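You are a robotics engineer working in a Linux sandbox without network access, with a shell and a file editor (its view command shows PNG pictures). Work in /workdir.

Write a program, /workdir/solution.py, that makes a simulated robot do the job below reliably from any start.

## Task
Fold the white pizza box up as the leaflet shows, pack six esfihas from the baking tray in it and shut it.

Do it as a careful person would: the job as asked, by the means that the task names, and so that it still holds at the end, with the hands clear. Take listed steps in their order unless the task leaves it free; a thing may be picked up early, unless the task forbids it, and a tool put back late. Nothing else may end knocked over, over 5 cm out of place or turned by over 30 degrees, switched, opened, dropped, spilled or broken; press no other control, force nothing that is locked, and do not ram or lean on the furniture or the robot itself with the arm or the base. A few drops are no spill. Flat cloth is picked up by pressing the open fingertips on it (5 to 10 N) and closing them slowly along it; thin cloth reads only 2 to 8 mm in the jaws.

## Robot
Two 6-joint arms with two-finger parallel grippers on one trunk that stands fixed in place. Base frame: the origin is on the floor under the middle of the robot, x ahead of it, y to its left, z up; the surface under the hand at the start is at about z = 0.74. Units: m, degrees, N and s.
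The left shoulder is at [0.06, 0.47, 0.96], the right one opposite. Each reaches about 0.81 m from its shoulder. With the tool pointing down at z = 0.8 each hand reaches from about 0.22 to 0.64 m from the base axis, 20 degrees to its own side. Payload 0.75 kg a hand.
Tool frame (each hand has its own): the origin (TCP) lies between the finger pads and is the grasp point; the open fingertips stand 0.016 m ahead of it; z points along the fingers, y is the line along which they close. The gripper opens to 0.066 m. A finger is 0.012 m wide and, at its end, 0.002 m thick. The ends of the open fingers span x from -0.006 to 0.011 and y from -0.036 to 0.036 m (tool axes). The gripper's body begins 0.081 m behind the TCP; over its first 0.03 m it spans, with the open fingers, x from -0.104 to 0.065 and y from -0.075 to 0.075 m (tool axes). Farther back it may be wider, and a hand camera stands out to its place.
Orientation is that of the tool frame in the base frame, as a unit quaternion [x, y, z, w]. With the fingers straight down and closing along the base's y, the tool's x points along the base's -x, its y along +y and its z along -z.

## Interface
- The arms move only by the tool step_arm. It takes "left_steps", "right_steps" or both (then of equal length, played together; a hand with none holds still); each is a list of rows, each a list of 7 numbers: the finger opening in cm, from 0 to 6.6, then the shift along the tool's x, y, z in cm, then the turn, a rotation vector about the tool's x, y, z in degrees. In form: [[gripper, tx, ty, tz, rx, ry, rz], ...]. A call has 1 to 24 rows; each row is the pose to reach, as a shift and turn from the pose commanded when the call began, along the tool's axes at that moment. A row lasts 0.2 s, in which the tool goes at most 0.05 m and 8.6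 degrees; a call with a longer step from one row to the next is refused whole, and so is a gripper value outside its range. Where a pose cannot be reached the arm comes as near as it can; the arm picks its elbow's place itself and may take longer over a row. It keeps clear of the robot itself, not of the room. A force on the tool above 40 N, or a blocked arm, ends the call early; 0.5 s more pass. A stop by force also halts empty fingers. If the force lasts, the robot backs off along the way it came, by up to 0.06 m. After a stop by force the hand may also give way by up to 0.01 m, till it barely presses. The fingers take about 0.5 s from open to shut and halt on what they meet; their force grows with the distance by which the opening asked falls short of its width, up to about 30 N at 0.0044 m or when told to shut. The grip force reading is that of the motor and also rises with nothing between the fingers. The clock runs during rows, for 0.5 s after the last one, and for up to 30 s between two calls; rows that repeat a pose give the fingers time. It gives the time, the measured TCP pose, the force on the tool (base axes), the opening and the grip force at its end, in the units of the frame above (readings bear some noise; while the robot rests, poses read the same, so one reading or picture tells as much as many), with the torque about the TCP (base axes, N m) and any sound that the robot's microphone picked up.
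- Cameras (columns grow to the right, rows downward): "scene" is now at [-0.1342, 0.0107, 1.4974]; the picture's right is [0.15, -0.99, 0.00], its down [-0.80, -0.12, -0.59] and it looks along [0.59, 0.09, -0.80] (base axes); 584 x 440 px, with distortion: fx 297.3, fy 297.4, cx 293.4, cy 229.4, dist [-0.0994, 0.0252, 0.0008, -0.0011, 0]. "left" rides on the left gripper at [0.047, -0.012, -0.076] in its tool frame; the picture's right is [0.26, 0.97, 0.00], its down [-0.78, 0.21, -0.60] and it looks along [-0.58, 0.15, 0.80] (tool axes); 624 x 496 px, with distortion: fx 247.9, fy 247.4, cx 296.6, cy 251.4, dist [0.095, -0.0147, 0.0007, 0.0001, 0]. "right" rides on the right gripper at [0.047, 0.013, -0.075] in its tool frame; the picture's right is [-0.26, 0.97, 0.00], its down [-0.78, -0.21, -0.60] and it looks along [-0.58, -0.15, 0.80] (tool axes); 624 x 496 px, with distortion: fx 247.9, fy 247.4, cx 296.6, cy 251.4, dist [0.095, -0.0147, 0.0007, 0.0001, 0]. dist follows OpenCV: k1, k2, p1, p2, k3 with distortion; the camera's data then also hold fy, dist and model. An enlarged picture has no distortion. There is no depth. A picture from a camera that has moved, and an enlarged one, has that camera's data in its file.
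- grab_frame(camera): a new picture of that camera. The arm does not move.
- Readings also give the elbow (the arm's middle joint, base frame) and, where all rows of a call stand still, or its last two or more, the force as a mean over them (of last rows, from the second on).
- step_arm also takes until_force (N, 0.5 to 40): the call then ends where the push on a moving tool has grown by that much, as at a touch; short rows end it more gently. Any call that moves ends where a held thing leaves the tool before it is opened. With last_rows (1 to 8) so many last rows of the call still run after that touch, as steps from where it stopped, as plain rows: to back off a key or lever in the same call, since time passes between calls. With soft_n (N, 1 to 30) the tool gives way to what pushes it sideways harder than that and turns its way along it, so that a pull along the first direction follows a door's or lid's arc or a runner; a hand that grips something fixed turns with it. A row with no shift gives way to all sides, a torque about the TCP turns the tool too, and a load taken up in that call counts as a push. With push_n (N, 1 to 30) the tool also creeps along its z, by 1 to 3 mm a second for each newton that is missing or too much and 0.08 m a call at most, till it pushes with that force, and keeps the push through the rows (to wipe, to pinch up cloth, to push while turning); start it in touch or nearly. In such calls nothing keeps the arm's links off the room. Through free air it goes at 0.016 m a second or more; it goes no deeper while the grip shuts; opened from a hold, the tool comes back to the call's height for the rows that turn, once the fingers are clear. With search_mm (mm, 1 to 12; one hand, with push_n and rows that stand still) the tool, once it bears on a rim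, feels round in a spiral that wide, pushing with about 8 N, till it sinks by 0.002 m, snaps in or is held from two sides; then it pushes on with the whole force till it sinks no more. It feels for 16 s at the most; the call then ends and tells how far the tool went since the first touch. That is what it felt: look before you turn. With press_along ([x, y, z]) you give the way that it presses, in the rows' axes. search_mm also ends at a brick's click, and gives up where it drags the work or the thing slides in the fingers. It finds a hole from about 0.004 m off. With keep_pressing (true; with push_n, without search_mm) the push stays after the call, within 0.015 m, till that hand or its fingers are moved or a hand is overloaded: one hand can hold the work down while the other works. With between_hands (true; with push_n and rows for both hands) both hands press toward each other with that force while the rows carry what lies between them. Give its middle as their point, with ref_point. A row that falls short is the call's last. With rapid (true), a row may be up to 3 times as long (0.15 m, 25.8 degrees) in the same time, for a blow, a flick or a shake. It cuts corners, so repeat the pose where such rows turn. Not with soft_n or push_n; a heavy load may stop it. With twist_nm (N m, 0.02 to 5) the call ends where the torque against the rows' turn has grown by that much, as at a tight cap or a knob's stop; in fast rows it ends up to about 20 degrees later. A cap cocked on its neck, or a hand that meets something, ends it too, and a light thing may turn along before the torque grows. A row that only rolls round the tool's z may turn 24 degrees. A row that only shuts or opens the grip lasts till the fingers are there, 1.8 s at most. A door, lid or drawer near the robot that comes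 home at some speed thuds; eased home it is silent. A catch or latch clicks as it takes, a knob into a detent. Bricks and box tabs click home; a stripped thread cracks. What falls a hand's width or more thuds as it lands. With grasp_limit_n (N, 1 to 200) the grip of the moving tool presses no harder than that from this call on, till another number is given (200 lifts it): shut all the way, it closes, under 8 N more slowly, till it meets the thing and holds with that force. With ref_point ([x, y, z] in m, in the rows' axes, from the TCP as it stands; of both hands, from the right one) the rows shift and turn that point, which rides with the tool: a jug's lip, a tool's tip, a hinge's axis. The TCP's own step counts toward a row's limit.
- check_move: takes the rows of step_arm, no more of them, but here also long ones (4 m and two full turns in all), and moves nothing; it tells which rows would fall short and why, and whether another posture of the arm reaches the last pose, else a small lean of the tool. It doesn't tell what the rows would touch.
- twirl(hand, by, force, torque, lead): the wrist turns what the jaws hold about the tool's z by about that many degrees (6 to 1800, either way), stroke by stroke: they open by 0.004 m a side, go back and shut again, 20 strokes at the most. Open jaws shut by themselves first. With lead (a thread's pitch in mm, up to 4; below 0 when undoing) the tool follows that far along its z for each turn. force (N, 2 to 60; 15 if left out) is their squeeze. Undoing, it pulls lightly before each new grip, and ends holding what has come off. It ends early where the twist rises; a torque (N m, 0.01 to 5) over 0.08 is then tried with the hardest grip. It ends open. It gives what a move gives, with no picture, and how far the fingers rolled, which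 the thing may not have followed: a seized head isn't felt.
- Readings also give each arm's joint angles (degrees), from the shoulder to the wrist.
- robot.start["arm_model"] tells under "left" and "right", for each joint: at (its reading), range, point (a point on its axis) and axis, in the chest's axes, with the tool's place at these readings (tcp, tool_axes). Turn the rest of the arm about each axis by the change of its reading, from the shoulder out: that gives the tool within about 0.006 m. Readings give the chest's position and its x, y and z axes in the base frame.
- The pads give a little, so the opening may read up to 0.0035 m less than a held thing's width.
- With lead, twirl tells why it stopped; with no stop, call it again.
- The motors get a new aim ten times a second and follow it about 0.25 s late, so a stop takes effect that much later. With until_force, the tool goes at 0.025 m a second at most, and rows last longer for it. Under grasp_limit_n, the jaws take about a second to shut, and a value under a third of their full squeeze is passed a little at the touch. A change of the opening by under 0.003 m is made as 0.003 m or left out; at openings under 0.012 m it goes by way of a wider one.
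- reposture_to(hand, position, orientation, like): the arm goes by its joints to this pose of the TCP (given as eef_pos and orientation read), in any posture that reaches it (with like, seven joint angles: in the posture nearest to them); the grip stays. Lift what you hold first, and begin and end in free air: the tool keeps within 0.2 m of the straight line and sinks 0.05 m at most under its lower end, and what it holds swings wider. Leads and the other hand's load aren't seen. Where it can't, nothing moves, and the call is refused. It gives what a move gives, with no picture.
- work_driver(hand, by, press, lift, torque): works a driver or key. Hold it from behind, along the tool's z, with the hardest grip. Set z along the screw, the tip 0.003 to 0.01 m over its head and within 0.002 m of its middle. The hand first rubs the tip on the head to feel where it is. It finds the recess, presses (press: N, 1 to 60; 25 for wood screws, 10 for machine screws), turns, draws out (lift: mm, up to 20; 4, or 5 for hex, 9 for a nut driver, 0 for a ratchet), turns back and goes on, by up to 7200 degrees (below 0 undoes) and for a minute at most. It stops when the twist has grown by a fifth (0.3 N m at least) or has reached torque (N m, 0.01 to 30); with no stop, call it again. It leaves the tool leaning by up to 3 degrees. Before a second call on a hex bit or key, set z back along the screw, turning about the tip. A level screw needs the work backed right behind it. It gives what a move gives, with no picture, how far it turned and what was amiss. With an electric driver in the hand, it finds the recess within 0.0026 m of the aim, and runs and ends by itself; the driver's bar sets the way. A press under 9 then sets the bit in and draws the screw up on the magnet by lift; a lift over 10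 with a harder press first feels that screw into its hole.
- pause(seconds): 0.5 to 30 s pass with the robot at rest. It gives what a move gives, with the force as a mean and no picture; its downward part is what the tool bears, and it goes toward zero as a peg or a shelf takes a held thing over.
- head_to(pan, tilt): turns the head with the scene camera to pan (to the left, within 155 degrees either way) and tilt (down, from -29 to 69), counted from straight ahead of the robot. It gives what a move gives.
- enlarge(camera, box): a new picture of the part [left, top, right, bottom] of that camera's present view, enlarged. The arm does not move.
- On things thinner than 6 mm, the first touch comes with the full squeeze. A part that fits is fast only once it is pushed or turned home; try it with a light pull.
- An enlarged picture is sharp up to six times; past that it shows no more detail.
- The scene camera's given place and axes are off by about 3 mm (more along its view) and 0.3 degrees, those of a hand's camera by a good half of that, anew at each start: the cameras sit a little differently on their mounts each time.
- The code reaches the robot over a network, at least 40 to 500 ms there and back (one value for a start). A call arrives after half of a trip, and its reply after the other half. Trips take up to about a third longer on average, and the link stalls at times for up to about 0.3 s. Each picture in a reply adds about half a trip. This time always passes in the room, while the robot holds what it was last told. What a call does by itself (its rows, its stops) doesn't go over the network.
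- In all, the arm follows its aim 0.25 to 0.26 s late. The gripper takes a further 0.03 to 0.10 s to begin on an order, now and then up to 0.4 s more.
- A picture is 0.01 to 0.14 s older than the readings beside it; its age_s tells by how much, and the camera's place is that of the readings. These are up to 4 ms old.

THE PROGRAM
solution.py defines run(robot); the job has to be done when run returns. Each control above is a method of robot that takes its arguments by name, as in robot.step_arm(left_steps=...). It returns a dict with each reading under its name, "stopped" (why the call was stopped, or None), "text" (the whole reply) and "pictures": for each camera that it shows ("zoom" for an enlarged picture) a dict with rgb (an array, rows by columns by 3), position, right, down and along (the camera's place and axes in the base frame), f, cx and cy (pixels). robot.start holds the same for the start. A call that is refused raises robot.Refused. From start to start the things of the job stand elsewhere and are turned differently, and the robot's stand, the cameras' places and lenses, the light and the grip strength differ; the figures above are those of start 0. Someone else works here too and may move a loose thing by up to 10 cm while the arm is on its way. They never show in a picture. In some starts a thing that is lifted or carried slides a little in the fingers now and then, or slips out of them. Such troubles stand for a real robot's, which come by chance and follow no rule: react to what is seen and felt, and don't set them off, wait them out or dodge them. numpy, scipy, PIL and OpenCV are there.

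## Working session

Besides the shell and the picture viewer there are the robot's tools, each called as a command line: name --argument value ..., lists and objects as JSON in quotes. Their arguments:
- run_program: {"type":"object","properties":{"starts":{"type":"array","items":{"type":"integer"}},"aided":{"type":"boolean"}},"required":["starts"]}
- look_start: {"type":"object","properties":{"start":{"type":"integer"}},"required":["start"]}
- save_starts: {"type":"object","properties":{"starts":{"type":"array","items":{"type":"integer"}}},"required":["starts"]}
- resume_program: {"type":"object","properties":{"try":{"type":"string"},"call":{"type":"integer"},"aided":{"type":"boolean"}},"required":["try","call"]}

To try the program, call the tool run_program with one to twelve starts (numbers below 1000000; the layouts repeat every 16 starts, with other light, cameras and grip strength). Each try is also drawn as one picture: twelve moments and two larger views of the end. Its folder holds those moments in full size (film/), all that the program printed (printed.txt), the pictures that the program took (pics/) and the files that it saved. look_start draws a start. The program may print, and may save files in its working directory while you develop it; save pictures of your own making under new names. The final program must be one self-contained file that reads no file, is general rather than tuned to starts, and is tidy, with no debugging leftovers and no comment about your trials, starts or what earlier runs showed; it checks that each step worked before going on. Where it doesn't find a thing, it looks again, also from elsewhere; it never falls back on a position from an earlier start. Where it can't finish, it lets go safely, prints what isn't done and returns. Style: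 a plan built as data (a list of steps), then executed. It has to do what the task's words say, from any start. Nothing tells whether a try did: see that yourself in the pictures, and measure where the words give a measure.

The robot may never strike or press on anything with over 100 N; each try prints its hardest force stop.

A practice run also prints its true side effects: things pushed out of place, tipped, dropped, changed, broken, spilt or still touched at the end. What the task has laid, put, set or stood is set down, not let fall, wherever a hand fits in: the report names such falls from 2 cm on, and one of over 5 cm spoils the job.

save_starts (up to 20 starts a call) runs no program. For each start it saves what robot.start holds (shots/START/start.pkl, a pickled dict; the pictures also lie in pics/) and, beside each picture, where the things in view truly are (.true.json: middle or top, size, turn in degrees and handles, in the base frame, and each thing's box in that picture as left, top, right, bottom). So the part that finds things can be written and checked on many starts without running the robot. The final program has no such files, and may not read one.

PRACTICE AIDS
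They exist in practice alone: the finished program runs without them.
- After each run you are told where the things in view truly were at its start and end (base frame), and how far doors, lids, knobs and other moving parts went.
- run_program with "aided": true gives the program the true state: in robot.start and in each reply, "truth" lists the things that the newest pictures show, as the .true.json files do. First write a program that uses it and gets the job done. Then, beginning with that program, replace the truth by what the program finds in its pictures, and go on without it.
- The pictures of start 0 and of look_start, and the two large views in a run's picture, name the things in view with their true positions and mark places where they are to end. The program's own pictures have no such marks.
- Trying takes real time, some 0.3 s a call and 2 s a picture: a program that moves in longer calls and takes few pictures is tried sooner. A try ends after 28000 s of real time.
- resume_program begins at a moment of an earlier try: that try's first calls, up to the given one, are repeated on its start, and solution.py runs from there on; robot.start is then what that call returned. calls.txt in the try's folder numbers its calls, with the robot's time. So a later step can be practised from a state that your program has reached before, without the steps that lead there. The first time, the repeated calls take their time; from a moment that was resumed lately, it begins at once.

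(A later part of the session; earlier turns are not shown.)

```bash
cd /workdir; cat src/a_base.py src/b_model.py
```

```text
"""Fold a flat pizza box, pack six esfihas in it and shut it.

Lengths are in millimetres and angles in degrees, except where they go to or
come from the robot. The box frame has its origin on the table under the middle
of the base, u across the box (away from the robot) and v toward the lid.

Creases spring back by about two fifths, so each is bent well past its place.
A model of the blank is matched to the camera's pictures before and after every
move, and a step of the plan is repeated until the pictures show it done.
"""
import re
from collections import namedtuple
from contextlib import suppress
from itertools import product

import cv2
import numpy as np
from scipy import ndimage
from scipy.optimize import least_squares
from scipy.spatial import cKDTree
from scipy.spatial.transform import Rotation

TABLE = 740.0
UP = np.array([0.0, 0.0, 1.0])


class Retry(Exception):
    """A move was broken off; look again and go on from what is seen."""


class Misplaced(Exception):
    """The box has to stand at another place for the next move."""


def expect(holds, otherwise):
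    if not holds:
        raise Retry(otherwise)


# ---------------------------------------------------------------- geometry

def unit(v):
    v = np.asarray(v, float)
    return v / (np.linalg.norm(v, axis=-1, keepdims=True) + 1e-12)


def cs(angle):
    """Cosine and sine."""
    return np.array([np.cos(np.radians(angle)), np.sin(np.radians(angle))])


def turn(vector):
    """Rotation matrix of a rotation vector."""
    return Rotation.from_rotvec(vector, degrees=True).as_matrix()


def turn_of(matrix):
    return Rotation.from_matrix(matrix).as_rotvec(degrees=True)


def about(axis, angle):
    """Rotation(s) about the y (1) or z (2) axis."""
    c, s = cs(np.asarray(angle, float))
    i, j = (axis + 1) % 3, (axis + 2) % 3
    R = np.zeros(np.shape(c) + (3, 3))
    R[..., axis, axis] = 1
    R[..., i, i], R[..., i, j], R[..., j, i], R[..., j, j] = c, -s, s, c
    return R


def frame(along, closing):
    """Tool orientation from the way the fingers point and the line they close on."""
    z = unit(along)
    y = unit(closing - z * np.dot(closing, z))
    return np.column_stack([np.cross(y, z), y, z])


def steps(start, end, size):
    """Values from just after start up to end, no more than size apart."""
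    return np.linspace(start, end, int(abs(end - start) / size) + 2)[1:]


# ---------------------------------------------------------------- the blank

CARD = 3.0
SIDE_U, WALL_V, EAR_V, WING_U, FLAP_V = 101.5, 106.5, 103.0, 97.5, 350.5
SIDE, FRONT, TOP, INNER, BACK, LID, WING = 41.8, 42.8, 7.3, 38.9, 43.5, 200.5, 34.0

Panel = namedtuple('Panel', 'parent hinge out outlines')


def mirrored(half):
    return half + [(-u, v) for u, v in reversed(half)]


def blank_panels():
    """The flat blank: each panel's parent, hinge point, outward direction and convex outlines."""
    tab = [(39, -195.5), (40, -198.5), (71, -198.5), (72, -195.5)]
    panels = {
        'base': Panel(None, (0, 0), (0, 1), [mirrored([(SIDE_U, -WALL_V), (SIDE_U, WALL_V)])]),
        'front wall': Panel('base', (0, -WALL_V), (0, -1), [mirrored([(101.3, -149.3), (101.3, -WALL_V)])]),
        'wall top': Panel('front wall', (0, -149.3), (0, -1), [mirrored([(98, -156.6), (98.5, -149.3)])]),
        'inner wall': Panel('wall top', (0, -156.6), (0, -1),
                            [mirrored([(95.5, -195.5), (98, -156.6)]), tab, [(-u, v) for u, v in tab]]),
        'back wall': Panel('base', (0, WALL_V), (0, 1), [mirrored([(100.5, WALL_V), (100.5, 150)])]),
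        'lid': Panel('back wall', (0, 150), (0, 1), [mirrored([(WING_U, 150), (WING_U, FLAP_V)])]),
        'flap': Panel('lid', (0, FLAP_V), (0, 1), [mirrored([(92.5, FLAP_V), (80.5, 385)])]),
    }
    for name, s in (('near', -1), ('far', 1)):
        for part, parent, hinge, out, outline in (
                ('side', 'base', (SIDE_U, 0), (1, 0),
                 [(SIDE_U, -EAR_V), (143.3, -EAR_V), (143.3, EAR_V), (SIDE_U, EAR_V)]),
                ('front ear', name + ' side', (122.5, -EAR_V), (0, -1),
                 [(103.5, -EAR_V), (103.5, -157.7), (131.5, -157.7), (141.5, -137), (141.5, -EAR_V)]),
                ('back ear', name + ' side', (122.5, EAR_V), (0, 1),
                 [(103.5, EAR_V), (141.5, EAR_V), (141.5, 133), (131.5, 152.8), (103.5, 152.8)]),
                ('wing', 'lid', (WING_U, 250), (1, 0),
                 [(WING_U, 155.5), (104, 157.5), (113, 166), (123, 178), (131.5, 192.5), (131.5, 330),
                  (WING_U, 344)])):
            panels[name + ' ' + part] = Panel(parent, (s * hinge[0], hinge[1]), (s * out[0], out[1]),
                                              [[(s * u, v) for u, v in outline]])
    return panels


PANELS = blank_panels()
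NAMES = list(PANELS)


def lineage(name):
    return [name] + lineage(PANELS[name].parent) if name else []


# CARRIES[k, i]: the crease of panel k swings panel i.
CARRIES = np.array([[k in lineage(i) for i in NAMES] for k in NAMES])
LONG = 'back wall', 'lid'  # the creases that swing the whole lid
# How far each crease may have moved between two looks without being worked.
GIVE, FIXED = np.where(np.isin(NAMES, LONG), 1.0, 3.0), np.full(len(NAMES), 0.01)


class Slabs:
    """The panels as convex slabs in the flat blank, with sample points along their edges."""

    def __init__(self):
        planes, white, self.owner, samples = [], [], [], []
        for index, name in enumerate(NAMES):
            creases = [p for n, p in PANELS.items() if p.parent and name in (n, p.parent)]
            for outline in PANELS[name].outlines:
                corners = np.array([(u, v, CARD / 2) for u, v in outline], float)
                faces = [(0, 0, 1, CARD), (0, 0, -1, 0)]
                plain = [True, True]
                for a, b in zip(corners, np.roll(corners, -1, 0)):
                    along = unit(b - a)
                    out = np.cross(along, UP)
                    out *= np.sign(out @ (a - corners.mean(0)))
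                    crease = any(abs(np.dot(a[:2] - p.hinge, p.out)) + abs(np.dot(b[:2] - p.hinge, p.out)) < 0.1
                                 for p in creases)
                    faces.append((*out, out @ a + crease))
                    plain.append(crease)
                    length = np.linalg.norm(b - a)
                    count = int(round(length / 6))
                    samples += [(*(a + along * length * (i + 0.5) / count + out * crease + UP * z), *along, index)
                                for i in range(count) for z in (-CARD / 2, CARD / 2)]
                planes.append(faces + faces[:1] * (9 - len(faces)))
                white.append(plain + plain[:1] * (9 - len(plain)))
                self.owner.append(index)
        self.planes, self.white, samples = np.array(planes, float), np.array(white), np.array(samples)
        self.points, self.tangents, self.panel = samples[:, :3], samples[:, 3:6], samples[:, 6].astype(int)


SLABS = Slabs()


class Box:
    """Where the box stands (x, y, yaw) and how far each crease is bent."""

    def __init__(self, place, angles=None):
        self.place = np.array(place, float)
        self.angles = np.zeros(len(NAMES)) if angles is None else np.array(angles, float)

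    def __getitem__(self, name):
        """A crease's angle, or the sum of several."""
        return self.angles[NAMES.index(name)] if isinstance(name, str) else sum(self[part] for part in name)

    def __setitem__(self, name, angle):
        self.angles[NAMES.index(name)] = angle

    def copy(self):
        return Box(self.place, self.angles)

    def bent(self, angles):
        """A copy with these creases at other angles."""
        return Box(self.place, [angles.get(name, angle) for name, angle in zip(NAMES, self.angles)])

    @property
    def origin(self):
        return np.array([self.place[0], self.place[1], TABLE])

    @property
    def axes(self):
        return about(2, self.place[2])

    def to_world(self, points):
        return self.origin + np.asarray(points, float) @ self.axes.T

    def to_box(self, points):
        return (points - self.origin) @ self.axes

    def frames(self):
        """Each panel's rotation and shift from the flat blank, and its crease's axis and point."""
        R, t, axes, pivots = [self.axes], [self.origin], [UP], [self.origin]
        for name, angle in zip(NAMES[1:], self.angles[1:]):
            panel = PANELS[name]
            k = NAMES.index(panel.parent)
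            axis, hinge = np.array([panel.out[1], -panel.out[0], 0.0]), np.array([*panel.hinge, CARD / 2])
            axes.append(R[k] @ axis)
            pivots.append(R[k] @ hinge + t[k])
            R.append(R[k] @ turn(axis * angle))
            t.append(pivots[-1] - R[-1] @ hinge)
        return np.array(R), np.array(t), np.array(axes), np.array(pivots)

    def rim(self, names=NAMES):
        """Points along the edges of these panels."""
        R, t = self.frames()[:2]
        chosen = np.isin(SLABS.panel, [NAMES.index(n) for n in names])
        panel = SLABS.panel[chosen]
        return np.einsum('nij,nj->ni', R[panel], SLABS.points[chosen]) + t[panel]

    def shows_face(self, eye, rays, frames=None):
        """Which rays from the eye first meet a white face (not a cut edge, not nothing)."""
        R, t = (a[SLABS.owner] for a in (frames or self.frames())[:2])
        normals = np.einsum('sij,spj->spi', R, SLABS.planes[..., :3])
        gap = SLABS.planes[..., 3] + np.einsum('spi,si->sp', normals, t - eye)
        slope = normals.astype(np.float32) @ rays.T.astype(np.float32) + np.float32(1e-9)
        depth = gap.astype(np.float32)[..., None] / slope
        entering = np.where(slope < 0, depth, np.float32(0))
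        first = entering.max(1)
        first[(first >= np.where(slope > 0, depth, np.float32(1e9)).min(1)) | (first <= 0)] = np.inf
        slab, ray = first.argmin(0), np.arange(len(rays))
        return np.isfinite(first[slab, ray]) & SLABS.white[slab, entering[slab, :, ray].argmax(1)]
```

```bash
cd /workdir; cat src/c_vision.py
```

```text
# ---------------------------------------------------------------- seeing

class View:
    """A picture without distortion, its camera's pose, and maps of how bright and how brown it is."""

    def __init__(self, picture):
        self.f, self.centre = float(picture['f']), np.array([picture['cx'], picture['cy']], float)
        rgb = np.ascontiguousarray(picture['rgb'][..., :3])
        if picture.get('dist') is not None:
            lens = np.array([[self.f, 0, self.centre[0]], [0, picture.get('fy', self.f), self.centre[1]], [0, 0, 1]])
            square = lens.copy()
            square[1, 1] = self.f
            rgb = cv2.undistort(rgb, lens, np.array(picture['dist'], float), None, square)
        self.rgb = cv2.GaussianBlur(rgb.astype(np.float32), (0, 0), 0.6)
        self.stated = self.eye, self.axes = (1000 * np.array(picture['position'], float),
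                                             np.column_stack([unit(picture[k]) for k in ('right', 'down', 'along')]))
        self.shift = np.zeros(3)
        # White is the brightest of what lies well below the horizon.
        pixels = np.stack(np.meshgrid(np.arange(0, rgb.shape[1], 3), np.arange(0, rgb.shape[0], 3)), -1)
        below = self.rgb[::3, ::3][unit(self.rays(pixels))[..., 2] < -0.35]
        self.rgb /= below[below[:, 2] >= np.percentile(below[:, 2], 95)].mean(0)
        red, self.light = self.rgb[..., 0], np.ascontiguousarray(self.rgb[..., 2])
        self.brown = (red - self.light) / (red + self.light + np.float32(0.1))

    def project(self, points):
        p = (points - self.eye) @ self.axes
        return p[..., :2] / np.maximum(p[..., 2:], 1) * self.f + self.centre

    def rays(self, pixels):
        p = (pixels - self.centre) / self.f
        return np.concatenate([p, np.ones_like(p[..., :1])], -1) @ self.axes.T

    def on_level(self, pixels, z):
        rays = self.rays(np.asarray(pixels, float))
        return self.eye + rays * (z - self.eye[2]) / rays[..., 2:]

    def covers(self, pixels, border=3):
        return ((pixels > border) & (pixels < np.array(self.light.shape[::-1]) - 1 - border)).all(-1)

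    @staticmethod
    def sample(image, pixels):
        return cv2.remap(image, pixels.astype(np.float32), None, cv2.INTER_LINEAR, borderMode=cv2.BORDER_CONSTANT)


Edges = namedtuple('Edges', 'points panel pixels normals weights')


def expected_edges(view, box, panels=None):
    """The points where a white face should end against the table or a cut edge, with normals off the face."""
    frames = box.frames()
    chosen = slice(None) if panels is None else panels[SLABS.panel]
    panel = SLABS.panel[chosen]
    points = np.einsum('nij,nj->ni', frames[0][panel], SLABS.points[chosen]) + frames[1][panel]
    pixels = view.project(points)
    along = view.project(points + np.einsum('nij,nj->ni', frames[0][panel], SLABS.tangents[chosen])) - pixels
    scale = view.f / np.linalg.norm(points - view.eye, axis=1)
    keep = view.covers(pixels) & (view.f < scale * 2.2 * ((points - view.eye) @ view.axes[:, 2]))
    points, panel, pixels, along, scale = (a[keep] for a in (points, panel, pixels, along, scale))
    normals = unit(along[:, ::-1] * [1, -1])
    aside = normals * 0.3 * scale[:, None]
    rays = view.rays(np.vstack([pixels - aside, pixels + aside]))
    before, after = box.shows_face(view.eye, rays, frames).reshape(2, -1)
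    normals[after] *= -1
    weights = np.minimum(1, np.linalg.norm(along, axis=1) / scale)
    return Edges(*(a[before != after] for a in (points, panel, pixels, normals, weights)))


def edge_evidence(view, edges, reach):
    """Across each edge: offsets in pixels, the step down from white there, and whether the robot hides it."""
    offsets = np.arange(-reach - 2, reach + 2.1, 0.5)
    line = edges.pixels[:, None] + edges.normals[:, None] * offsets[:, None]
    beside = edges.normals[:, None, ::-1] * [1.5, -1.5]
    light, brown = (sum(view.sample(image, line + k * beside) for k in (-1, 0, 1)) / 3
                    for image in (view.light, view.brown))
    step = (light[:, 2:-6] - light[:, 6:-2]) / (light[:, 1:-7] + 0.05)
    browner = np.maximum(brown[:, 6:-2], brown[:, 8:]) - brown[:, :-8]
    step *= np.clip(browner / 0.08, 0, 1) * np.clip((light[:, 1:-7] - 0.3) / 0.1, 0, 1)
    hidden = ((light < 0.42) & (brown < 0.1)).mean(1) > 0.4
    return offsets[4:-4], step, hidden


def edge_score(view, box, panels=None, reach=1.5):
    """How many of the expected edge points are in the picture, and how many should be."""
    edges = expected_edges(view, box, panels)
    if not len(edges.points):
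        return 0.0, 0.0
    _, step, hidden = edge_evidence(view, edges, reach)
    found = np.clip(step.max(1) / 0.2, 0, 1)
    return edges.weights @ found, edges.weights @ np.maximum(found, ~hidden)


Matches = namedtuple('Matches', 'points panel gradients misses weights')


def match_edges(view, box, reach):
    """Edge points with their miss in pixels, and the miss's gradient for a shift of each point."""
    edges = expected_edges(view, box)
    if not len(edges.points):
        raise Retry('the box is out of view')
    offsets, step, _ = edge_evidence(view, edges, reach)
    best = (np.minimum(step, 0.2 + 0.2 * step) * (1 - 0.3 * (offsets / reach) ** 2)).argmax(1)
    rows = np.arange(len(best))
    low, peak, high = (step[rows, np.clip(best + k, 0, len(offsets) - 1)] for k in (-1, 0, 1))
    misses = -offsets[best] - np.clip(0.25 * (high - low) / np.maximum(2 * peak - low - high, 1e-3), -0.5, 0.5)
    slant = (edges.normals * (edges.pixels - view.centre)).sum(1)
    depth = (edges.points - view.eye) @ view.axes[:, 2]
    gradients = np.c_[edges.normals * view.f, -slant] @ view.axes.T / depth[:, None]
    weights = edges.weights * np.clip((peak - 0.06) / 0.1, 0, 1)
    return Matches(edges.points, edges.panel, gradients, misses, weights)


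def swing_columns(matches, axes, pivots):
    """Change of each miss per degree that the points swing about each of these axes."""
    moved = np.cross(axes, matches.points[:, None] - pivots)
    return np.radians(np.einsum('nkj,nj->nk', moved, matches.gradients))


def robust_step(columns, misses, weights, scale, offset, spread):
    """Least-squares change that discounts far misses, under a prior that wants the offset undone."""
    change = np.zeros(columns.shape[1])
    for width in (2 * scale, scale, scale):
        left = misses + columns @ change
        weighted = columns.T * weights / (1 + (left / width) ** 2) ** 2 / (2 * scale) ** 2
        change = -np.linalg.solve(weighted @ columns + np.diag(spread ** -2.0), weighted @ misses + offset / spread ** 2)
    return change


def search_place(view, box, radius, swing, pitch):
    """Coarse search for the place where the box's outline has card inside it and table outside."""
    edges = expected_edges(view, box)
    scale = view.f / np.linalg.norm(edges.points - view.eye, axis=1, keepdims=True)
    card = np.clip((view.light - 0.35) / 0.15, 0, 1) * (view.brown < 0.14) - (view.brown > 0.2)
    card = cv2.GaussianBlur(card.astype(np.float32), (0, 0), max(1.0, pitch * scale.mean() / 3))
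    pixels = np.vstack([edges.pixels + edges.normals * scale * k * pitch for k in (-0.8, 0.8)])
    face = box.shows_face(view.eye, view.rays(pixels))
    points = view.on_level(pixels, np.tile(edges.points[:, 2:], (2, 1)))
    every = max(1, len(points) // 400)
    points, signs = box.to_box(points)[::every], np.where(face, 1 / face.mean(), -1 / (1 - face.mean()))[::every]
    shifts = np.arange(-radius, radius + 1, pitch)
    shifts = np.stack(np.meshgrid(shifts, shifts, [0]), -1).reshape(-1, 3)
    best = (-np.inf, None)
    for yaw in np.arange(-swing, swing + 0.1, pitch / 3):
        moved = Box(box.place + [0, 0, yaw]).to_world(points) + shifts[:, None]
        scores = view.sample(card, view.project(moved)) @ signs / len(signs)
        scores -= 1e-4 * (np.linalg.norm(shifts, axis=1) + abs(yaw))
        best = max(best, (scores.max(), (*shifts[scores.argmax()][:2], yaw)))
    return Box(box.place + best[1], box.angles)


def refine(views, box, spread, reaches, leeway=(30, 30, 10)):
    """Fit place and angles to the edges, and let each camera shift a little.

    The spread tells how far each angle may be from the given one, the leeway the same for the place.
    """
    fitted, count = box.copy(), len(NAMES) + 2
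    spread = np.r_[leeway, spread[1:], np.ones(3 * len(views))]
    for reach in reaches:
        parts = []
        for view, own in zip(views, np.eye(len(views))):
            matches = match_edges(view, fitted, reach)
            swings = swing_columns(matches, *fitted.frames()[2:]) * CARRIES.T[matches.panel]
            parts.append((np.c_[matches.gradients[:, :2], swings, -np.kron(own, matches.gradients)],
                          matches.misses, matches.weights))
        offset = np.concatenate([fitted.place - box.place, (fitted.angles - box.angles)[1:]]
                                + [view.shift for view in views])
        change = robust_step(*map(np.concatenate, zip(*parts)), 0.25 * reach, offset, spread)
        fitted.place += change[:3]
        fitted.angles[1:] += change[3:count]
        for view, shift in zip(views, change[count:].reshape(-1, 3)):
            view.eye, view.shift = view.eye + shift, view.shift + shift
    return fitted


def align_camera(view, box):
    """Move a view's camera until the box's edges fit, and note how firmly they hold it."""
    eye, axes = view.eye, view.axes
    for reach in (40, 30, 20, 12, 8, 5, 3, 2, 2):
        matches = match_edges(view, box, reach)
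        columns = -np.c_[matches.gradients, swing_columns(matches, np.eye(3), view.eye)]
        offset = np.r_[view.eye - eye, turn_of(view.axes @ axes.T)]
        change = robust_step(columns, matches.misses, matches.weights, 0.25 * reach, offset, np.repeat([12.0, 4], 3))
        view.eye, view.axes = view.eye + change[:3], turn(change[3:]) @ view.axes
    scatter = 4 * np.linalg.inv(columns.T * matches.weights @ columns + 1e-3 * np.eye(6))
    view.firmness = np.linalg.inv(np.linalg.cholesky(scatter + np.diag(np.repeat([0.7, 0.15], 3) ** 2)))
    return agreement([view], box) > 0.55


def scan_angle(views, box, name, span):
    """Set one crease to the angle within this span that explains the most edges."""
    trial, panels, expected = box.copy(), CARRIES[NAMES.index(name)], box[name]
    angles = np.arange(max(-12, expected - span), min(126, expected + span), 0.5 if name in LONG else 1.5)
    scores = []
    for trial[name] in angles:
        found, due = np.sum([edge_score(view, trial, panels) for view in views], 0)
        scores.append(found - 0.3 * due - abs(trial[name] - expected) / 30)
    box[name] = angles[np.convolve(np.pad(scores, 1, 'edge'), [1, 2, 1], 'valid').argmax()]


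def agreement(views, box):
    found, due = np.sum([edge_score(view, box, reach=2) for view in views], 0)
    return found / (due + 10)


def locate(views, box, outcomes):
    """Match the box to pictures, after a move that may have left its creases at any of these angles."""
    best = (0, None)
    guesses = [box.bent(outcome) for outcome in outcomes] + [box]
    loose = {part for outcome in outcomes for name in outcome for part in lineage(name)[:1 if name in LONG else 3]}
    loose = [name for name in NAMES[1:] if name in loose]
    spread = np.where(np.isin(NAMES, loose), 3 * GIVE, GIVE)
    for radius, swing, pitch in ((25, 6, 5), (130, 30, 10)):
        for guess in guesses:
            trial = refine(views, search_place(views[0], guess, radius, swing, pitch), spread, (8, 5, 3))
            for span in (120, 12) if loose else ():
                for name in loose:
                    scan_angle(views, trial, name, span)
                trial = refine(views, trial, FIXED, (5, 3))
            trial = refine(views, trial.bent({n: guess[n] for n in NAMES if n not in loose}), spread, (5, 3, 2, 2))
            best = max(best, (agreement(views, trial), trial), key=lambda pair: pair[0])
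        if best[0] > 0.6:
            break
    return best[1] if best[0] > 0.45 else None


def find_esfihas(view, middle, radius):
    """The middles of the dark fillings in light crusts that lie round this point."""
    span = np.arange(-radius, radius + 1, 1.5)
    grid = np.stack(np.meshgrid(middle[0] + span, middle[1] + span, [TABLE + 14]), -1)[:, :, 0]
    pixels = view.project(grid)
    rgb, food = view.sample(view.rgb, pixels), view.sample(view.brown, pixels) > 0.15
    offsets = 1.5 * np.mgrid[-24:25, -24:25]
    distance, quarters = np.hypot(*offsets), [(a * offsets[0] >= 0) & (b * offsets[1] >= 0)
                                              for a, b in product((1, -1), repeat=2)]

    def ring(image, inner, outer, part=True):
        kernel = (distance >= inner) & (distance < outer) & part
        return cv2.filter2D(image.astype(np.float32), -1, kernel / kernel.sum(), borderType=cv2.BORDER_CONSTANT)

    yellow = rgb[..., 1] - rgb[..., 2]
    crust, filling = np.min([ring(yellow, 16, 24, part) for part in quarters], 0), ring(yellow, 0, 12)
    likeness = (crust - filling) / (ring(rgb[..., 0], 0, 24) + 0.1) * ring(food, 0, 23) ** 3
    score = likeness + 0.5 * (ring(food, 20, 26) - ring(food, 26, 32)) * (likeness > 0.015)
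    peaks = (score == ndimage.maximum_filter(score, 25)) & (score > 0.2) & (likeness > 0.02)
    return list(grid[peaks][np.argsort(-score[peaks])])
```

```bash
cd /workdir; cat src/d_arm.py src/e_room.py
```

```text
# ---------------------------------------------------------------- the arms

SHOULDER = {'left': np.array([60.0, 470, 960]), 'right': np.array([60.0, -470, 960])}
SIGNS = {'left': np.array([-1.0, 1, 1, -1, 1, -1]), 'right': np.ones(6)}
UPPER_ARM, FOREARM, HAND = np.array([59.55, 0, 300]), 300.0, 199.7
LOWEST, HIGHEST = np.array([-175, -104, 22, -175, -105, -175]), np.array([175, 63, 165, 175, 120, 175])
STIFFNESS = np.array([43.0, 230, 220, 70, 35, 10])  # N m / rad
LIKELY_ERROR = np.array([2, 1.5, 1.5, 3, 3, 3, 8, 8, 4, 2, 2, 2, 0.3, 0.3, 0.3])
PARKED = np.array([-15.0, -40, 125, 0, 45, 0])
TIP, CAMERA, OPEN = np.array([3, 0, 13.5]), np.array([47.0, 0, -76]), 66.0
SIGHT = about(1, -14)[:, 2]  # from the camera, through the part of its picture that the fingers leave free
HULL = np.array([(x, side * y, z) for side in (1, -1) for x, y, z in (
    (0, 36, 13), (0, 75, -81), (0, 75, -111), (-104, 30, -90), (65, 22, -76), (28, 28, -200), (-28, 28, -200))]) - TIP
# Wrist postures: bent down, bent up, or with the whole arm in one upright plane.
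BENT, FLIPPED, PLANAR = 1, -1, 0


class Pose(namedtuple('Pose', 'point axes grip', defaults=[None])):
    """The point between the fingertips, the tool's axes and the opening."""

    def above(self, height):
        return self._replace(point=self.point + height * UP)


def forward(side, joints):
    """TCP and tool axes, and a point and the axis of each joint."""
    angles = np.moveaxis(joints * SIGNS[side], -1, 0)
    R, point, pivots, hinges = np.eye(3), SHOULDER[side], [], []
    links = {1: UPPER_ARM, 2: UP * FOREARM, 5: UP * HAND}
    for k, axis in enumerate((2, 1, 1, 2, 1, 2)):
        R = R @ about(axis, angles[k])
        pivots.append(point)
        hinges.append(R[..., axis] * SIGNS[side][k])
        point = point + R @ links.get(k, np.zeros(3))
    return point, R, np.stack(np.broadcast_arrays(*pivots), -2), np.stack(hinges, -2)


def bearing(v):
    return np.degrees(np.arctan2(v[..., 1], v[..., 0]))


def arccos(x):
    return np.degrees(np.arccos(np.clip(x, -1, 1)))


def inverse(side, tcp, axes, posture):
    """Joint angles for a tool pose; out of reach, those of the stretched arm."""
    wrist = tcp - axes[..., 2] * HAND - SHOULDER[side]
    waist, reach, upper = bearing(wrist), np.linalg.norm(wrist, axis=-1), np.linalg.norm(UPPER_ARM)
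    slope, crook = arccos(wrist[..., 2] / reach), arccos(UPPER_ARM[2] / upper)
    shoulder = slope - crook - arccos((upper ** 2 + reach ** 2 - FOREARM ** 2) / (2 * upper * reach))
    fore = slope + arccos((FOREARM ** 2 + reach ** 2 - upper ** 2) / (2 * FOREARM * reach))
    M = about(1, -fore) @ about(2, -waist) @ axes
    if posture == PLANAR:
        hand = 0 * waist, bearing(M[..., [2, 0], 2]), 0 * waist
    else:
        hand = (bearing(posture * M[..., 2]), posture * arccos(M[..., 2, 2]),
                bearing(posture * M[..., 2, :] * [-1, 1, 1]))
    return np.stack([waist, shoulder, fore - shoulder, *hand], -1) * SIGNS[side]


def sag_and_friction(side, joints):
    """How far each joint sags under the arm's weight, and how far it trails a move."""
    _, R, pivots, hinges = forward(side, joints)
    shoulder, elbow, wrist = pivots[[0, 2, 3]]
    load = np.zeros(6)
    for centre, mass, last in ((0.35 * shoulder + 0.65 * elbow, 0.8, 1), ((elbow + wrist) / 2, 0.95, 2),
                               (wrist + 90 * R[:, 2], 0.75, 5)):
        load += mass * 9.81e-3 * (np.cross(centre - pivots, -UP) * hinges).sum(1) * (np.arange(6) <= last)
    return (load * [0, 0.155, 0.145, 0.5, 0.8, 0],
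            [0.33, 0.1, 0.43, 0.12, 0.13, 0.3] + abs(load) * [0, 0.08, 0, 0, 0.07, 0])


def stack(poses):
    return np.array([p.point for p in poses]), np.array([p.axes for p in poses])


def hull_of(points, axes):
    return points[..., None, :] + HULL @ np.swapaxes(axes, -1, -2)


class Arm:
    """One arm, commanded in true poses: it allows for its measured errors, sag, friction and softness."""

    def __init__(self, cell, side):
        self.cell, self.side = cell, side
        self.error = np.zeros(15)  # joint offsets, shoulder shift, camera shift and turn
        self.measured, self.posture, self.drift = False, BENT, np.zeros(6)
        self.sent, self.grip, self.goal = self.joints(), self.width, self.pose()

    def read(self, name):
        return self.cell.reply[self.side + '_' + name]

    @property
    def width(self):
        return 1000 * self.read('gripper_width')

    def joints(self):
        """The joint readings, made finer by the pose reading."""
        rough = np.delete(self.read('joint angles'), 2)
        fine = inverse(self.side, 1000 * np.array(self.read('eef_pos')),
                       Rotation.from_quat(self.read('orientation')).as_matrix(), BENT if rough[4] >= 0 else FLIPPED)
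        return fine if abs(fine - rough).max() < 0.5 else rough

    def pose(self, joints=None):
        tcp, axes = forward(self.side, (self.joints() if joints is None else joints) + self.error[:6])[:2]
        return Pose(tcp + axes @ TIP + self.error[6:9], axes)

    def solve(self, points, axes, posture):
        points = points - self.error[6:9]
        if posture == PLANAR:
            axes = about(2, bearing(points - SHOULDER[self.side])) @ about(1, arccos(axes[..., 2, 2]))
        return inverse(self.side, points - axes @ TIP, axes, posture) - self.error[:6]

    def slanted(self, point, tilt, grip=None):
        """The planar pose with the fingers tilted away from the shoulder."""
        azimuth = bearing(point - self.error[6:9] - SHOULDER[self.side])
        return Pose(point, about(2, azimuth) @ about(1, 180 - tilt), grip)

    def margin(self, points, axes, posture):
        """The least room along a path: degrees to the joints' limits, millimetres to things around."""
        joints = np.unwrap(self.solve(points, axes, posture), period=360, axis=-2)
        room = np.minimum(joints - LOWEST, HIGHEST - joints).min(-1)
        if posture != PLANAR:
            room = np.minimum(room, abs(joints[..., 4]) - 12)
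        return np.minimum(room, self.clearance(points, axes)).min(-1)

    def clearance(self, points, axes):
        """The hand's room from the robot's own platform and shoulder, and from the things around."""
        hull = hull_of(points, axes)
        x, y, z = np.moveaxis(hull - self.error[6:9] - SHOULDER[self.side], -1, 0)
        robot = np.minimum(np.maximum(x - 128, z + 65), np.hypot(x, y) - 115)
        return np.minimum(robot, self.cell.room.for_hand(hull)).min(-1)

    def send(self, aims, grips, **options):
        """Play joint aims and openings as rows."""
        rows, joints, grip = [], self.sent, self.grip
        for aim, opening in zip(aims, grips):
            (p0, R0), (p1, R1) = forward(self.side, joints)[:2], forward(self.side, aim)[:2]
            count = int(max(np.linalg.norm(p1 - p0) / 44, np.linalg.norm(turn_of(R0.T @ R1)) / 8)) + 1
            rows += [[joints + (aim - joints) * k / count, grip + (opening - grip) * k / count]
                     for k in range(1, count + 1)]
            joints, grip = aim, opening
        # The gripper makes no change under 3 mm, so small ones are gathered.
        grip, last, way = self.grip, 0, 0
        for index, row in enumerate(rows):
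            if abs(row[1] - grip) > 3.05:
                grip, last, way = row[1], index, np.sign(row[1] - grip)
            row[1] = grip
        if (grips[-1] - grip) * way > 0:
            for row in rows[last:]:
                row[1] = grips[-1]
        while rows:
            p0, R0 = forward(self.side, self.sent)[:2]
            played = []
            for joints, grip in rows[:24]:
                p, R = forward(self.side, joints)[:2]
                played.append(np.r_[np.clip(grip, 0, OPEN) / 10, (p - p0) @ R0 / 10, turn_of(R0.T @ R)].tolist())
            reply = self.cell.call('step_arm', **{self.side + '_steps': played}, **options)
            stop = reply['stopped'] or ('out of reach' if 'out of reach' in reply['text'] else '')
            count = int(re.search(r'row (\d+)', stop + ' row 24').group(1))
            self.sent, self.grip = rows[:count][-1]
            rows = rows[count:] or rows[-1:] * bool(stop)
            if stop:
                self.sent = self.joints()
                if 'left the tool' in stop:
                    return self.send(*zip(*rows), **options)
                self.goal = self.pose()
                raise Retry(stop)

    def path(self, poses, push=0.0, step=12, swing=5, **options):
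        """Follow poses in straight lines, pushing down (or along a vector) with that many newtons."""
        force = -UP * push if np.isscalar(push) else push
        point, axes, grip = self.goal.point, self.goal.axes, self.grip
        targets, grips = [], [grip]
        for pose in poses:
            spin, opening = turn_of(axes.T @ pose.axes), grip if pose.grip is None else pose.grip
            count = int(max(np.linalg.norm(pose.point - point) / step, np.linalg.norm(spin) / swing, 1e-3) + 0.999)
            for t in np.arange(1, count + 1) / count:
                targets.append(self.solve(point + (pose.point - point) * t, axes @ turn(spin * t), self.posture))
                grips.append(grip + (opening - grip) * t)
            point, axes, grip = pose.point, pose.axes, opening
        before, aims = self.joints(), []
        if abs(np.diff([before] + targets, axis=0)).max() > 60 or min(q[2] for q in targets) < 14:
            raise Retry('out of reach')
        for target in targets:
            sag, friction = sag_and_friction(self.side, target)
            tcp, R, pivots, hinges = forward(self.side, target)
            give = np.degrees(np.cross(tcp + R @ TIP - pivots, force) * hinges).sum(1) / 1000 / STIFFNESS
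            self.drift = np.clip(self.drift + 2 * np.clip((target - before) / 0.08, -1, 1), -1, 1)
            if not aims:
                aims.append(before - sag + 0.8 * friction * self.drift + give)
            aims.append(target - sag + friction * self.drift + give)
            before = target
        self.goal = Pose(point, axes)
        self.send(aims, grips, **options)

    def move(self, point, push=0.0, **options):
        self.path([Pose(point, self.goal.axes)], push, **options)

    def fingers(self, opening, **options):
        self.send([self.sent], [opening], **options)

    def settle(self):
        """Take up what is left between the hand and its goal."""
        for _ in range(3):
            if np.linalg.norm(self.pose().point - self.goal.point) < 1:
                return
            target = self.solve(self.goal.point, self.goal.axes, self.posture)
            miss, (sag, friction) = target - self.joints(), sag_and_friction(self.side, target)
            way = np.sign(miss) * (abs(miss) > 0.05)
            aim = np.where(way * self.drift > 0.9, self.sent + miss, target - sag + friction * way)
            self.drift = np.where(way == 0, self.drift, way)
            self.send([np.where(way == 0, self.sent, aim)], [self.grip])

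    def touch(self, pose, push):
        """Come down on a surface; returns how much higher it lies than the pose."""
        self.path([pose.above(8)])
        self.settle()
        self.move(pose.point - 4 * UP, push, step=4)
        higher = self.pose().point[2] - pose.point[2] - 1
        self.goal = Pose(pose.point + higher * UP, pose.axes)
        return higher

    def raised(self, joints, height):
        """These joints with the shoulder swung back until the hand is above that height."""
        tries = joints - np.outer(np.arange(0, 60, 1.5), [0, 1, 0, 0, 0, 0])
        lowest = hull_of(*self.pose(tries)[:2])[..., 2].min(-1)
        return tries[np.minimum(lowest, TABLE + height).argmax()]

    def swing_to(self, joints, grip=None):
        """Go by the joints through free air, as near as the arm can come."""
        self.goal, self.drift = self.pose(joints), np.zeros(6)
        if abs(joints - self.joints()).max() > 1.5 or grip is not None and abs(grip - self.grip) > 3:
            try:
                self.send([joints - sag_and_friction(self.side, joints)[0]], [self.grip if grip is None else grip])
            except Retry as stop:
                if str(stop) != 'out of reach':
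                    raise

    def reposture(self, start, end, depth=0):
        aim = end - sag_and_friction(self.side, end)[0]
        tcp, axes = forward(self.side, aim)[:2]
        try:
            reply = self.cell.call('reposture_to', hand=self.side, position=(tcp / 1000).tolist(),
                                   orientation=Rotation.from_matrix(axes).as_quat().tolist(),
                                   like=np.insert(aim, 2, 0).tolist())
        except Retry:
            if depth > 2:
                raise
            self.reposture(start, (start + end) / 2, depth + 1)
            return self.reposture((start + end) / 2, end, depth + 1)
        self.sent = self.joints() if reply['stopped'] else aim
        if reply['stopped']:
            raise Retry(reply['stopped'])

    def travel(self, target, grip=None):
        """Rise clear of everything, cross over and come down on these joint angles."""
        ceiling = self.cell.ceiling()
        for height in ceiling + np.array([40, 110, 190, 270]):
            start, end = self.raised(self.joints(), height), self.raised(target, height)
            points, axes = self.pose(np.linspace(start, end, 16))[:2]
            if hull_of(points, axes)[..., 2].min() > TABLE + ceiling + 15 and self.clearance(points, axes).min() > 0:
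                break
        self.swing_to(start)
        self.reposture(start, end)
        self.swing_to(target, grip)

    def go(self, pose, posture):
        self.posture = posture
        self.travel(self.solve(pose.point, pose.axes, posture), pose.grip)

    def park(self):
        if abs(self.joints() - PARKED).max() > 5:
            self.travel(PARKED, OPEN)

    def let_go(self):
        """Open the fingers a little and draw them out."""
        self.goal = self.pose()
        if self.goal.point[2] < TABLE + 80:
            self.fingers(min(OPEN, self.width + 12))
            self.move(self.goal.point + 10 * UP - 45 * self.goal.axes[:, 2], grasp_limit_n=200)

    def view(self):
        view = View(self.cell.robot.grab_frame(camera=self.side)['pictures'][self.side])
        view.joints = self.joints()
        view.eye, view.axes = self.camera(view, self.error)
        return view

    def camera(self, view, error):
        """Where the camera was for this picture, if the arm has these errors."""
        (p0, R0), (p1, R1) = (forward(self.side, view.joints + k * error[:6])[:2] for k in (0, 1))
        return (p1 + error[6:9] + R1 @ ((view.stated[0] - p0) @ R0 + error[9:12]),
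                R1 @ turn(error[12:]) @ R0.T @ view.stated[1])

    def viewpoints(self, target, distance, tilts):
        """Poses and postures that have the target in sight."""
        lowest = TABLE + self.cell.ceiling()
        for azimuth, tilt, posture in product(range(0, 360, 30), tilts, (BENT, FLIPPED)):
            axes = about(2, azimuth) @ about(1, 180 - tilt)
            point = target + axes @ (TIP - CAMERA - distance * SIGHT)
            if (point[2] > lowest and self.clearance(point, axes) > 20
                    and self.margin(point[None], axes[None], posture) > 3):
                yield Pose(point, axes, OPEN), posture

    def fit(self, views, touched=None):
        """Fit the arm's errors to aligned pictures and to its joints on touching the card; returns the worst miss."""
        def misses(error):
            cameras = [self.camera(view, error) for view in views]
            return np.array([view.firmness @ np.r_[eye - view.eye, turn_of(axes @ view.axes.T)]
                             for view, (eye, axes) in zip(views, cameras)])

        def residuals(error):
            self.error = error
            height = 0 if touched is None else self.pose(touched).point[2] - TABLE - CARD - 1
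            return np.r_[misses(error).ravel(), error / LIKELY_ERROR, height / 0.5]

        self.error = least_squares(residuals, self.error, x_scale=LIKELY_ERROR, ftol=1e-4).x
        return np.linalg.norm(misses(self.error), axis=1).max()


# ---------------------------------------------------------------- the room

GRID = np.stack(np.meshgrid(np.arange(0, 1000, 5.0), np.arange(-700, 1200, 5.0), [TABLE], indexing='ij'), -1)[:, :, 0]


def distance_from(mask):
    """Distance from a region of the grid, below zero inside it."""
    return 5 * (ndimage.distance_transform_edt(~mask) - ndimage.distance_transform_edt(mask))


def convex(mask):
    corners = cv2.convexHull(np.argwhere(mask)[:, ::-1].astype(np.int32))
    return cv2.fillConvexPoly(np.zeros(mask.shape, np.uint8), corners, 1) > 0


def main_part(mask, weights):
    """The connected part of a mask that holds the most weight."""
    labels, count = ndimage.label(mask)
    totals = ndimage.sum(weights, labels, range(1, count + 1))
    if not np.any(totals):
        raise Retry('the table, the leaflet or the tray is not seen')
    return labels == 1 + np.argmax(totals)


class Room:
    """How far each spot on the table's level is from the table's edge, the leaflet and the tray."""

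    def __init__(self):
        self.edge = self.tray = np.full(GRID.shape[:2], 999.0)
        self.leaflet = 520 - GRID[..., 0]

    def survey(self, view, box, esfihas):
        pixels = view.project(GRID)
        light, brown = view.sample(view.light, pixels), view.sample(view.brown, pixels)
        card = box.shows_face(view.eye, (GRID - view.eye).reshape(-1, 3)).reshape(light.shape)
        card = ndimage.binary_dilation(card, iterations=3)
        bare = ndimage.binary_opening((brown > 0.18) | card, iterations=3)
        bare, table = main_part(bare, card), np.zeros_like(bare)
        (x0, x1), (y0, y1) = (
            (int(np.percentile(part.argmax(0), 40)), len(part) - int(np.percentile(part[::-1].argmax(0), 40)))
            for part in (bare[:, bare.sum(0) > 30], bare.T[:, bare.sum(1) > 60]))
        table[x0:x1, y0:y1] = True
        things = ndimage.binary_opening(table & ~((brown > 0.18) | card), iterations=2)
        food = np.zeros_like(table)
        for esfiha in esfihas:
            food |= np.linalg.norm((GRID - esfiha)[..., :2], axis=-1) < 45
        self.edge = -distance_from(table) - 10
        self.tray = distance_from(convex(main_part(things & (distance_from(food) < 60) | food, food)))
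        self.leaflet = distance_from(convex(main_part(things & (self.tray > 0), (light > 0.55) & (self.edge > 0))))

    @staticmethod
    def at(field, points):
        index = np.clip(np.round((points - GRID[0, 0])[..., :2] / 5).astype(int), 0, np.array(field.shape) - 1)
        return field[index[..., 0], index[..., 1]]

    def for_hand(self, points):
        """How far points of a hand are from the leaflet and, where they are low, from the table's edge."""
        height = points[..., 2] - TABLE
        leaflet = np.maximum(self.at(self.leaflet, points) + 0.6 * height - 15, height - 290)
        return np.minimum(leaflet, np.maximum(self.at(self.edge, points), 3 * (height - 8)))

    def for_box(self, box, places, rises=False):
        """The box's room at each of these places; what lies low and stays so fits under the robot's platform."""
        def placed(points):
            return np.c_[places[:, :2], 0 * places[:, 0]][:, None] + points @ about(2, -places[:, 2])

        outline = box.to_box(box.rim())[::12]
        rim, middles = placed(outline), placed(np.array([(0, 0, 0), (0, 250, 0)], float))
        platform = rim[..., 0] - np.where((outline[:, 2] > 50) | rises, 187, 105)
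        clear = np.minimum.reduce([self.at(self.leaflet, rim) - 10, self.at(self.tray, rim) - 5, platform])
        return np.minimum(clear.min(-1), (self.at(self.edge, middles) - [45, 10]).min(-1))
```

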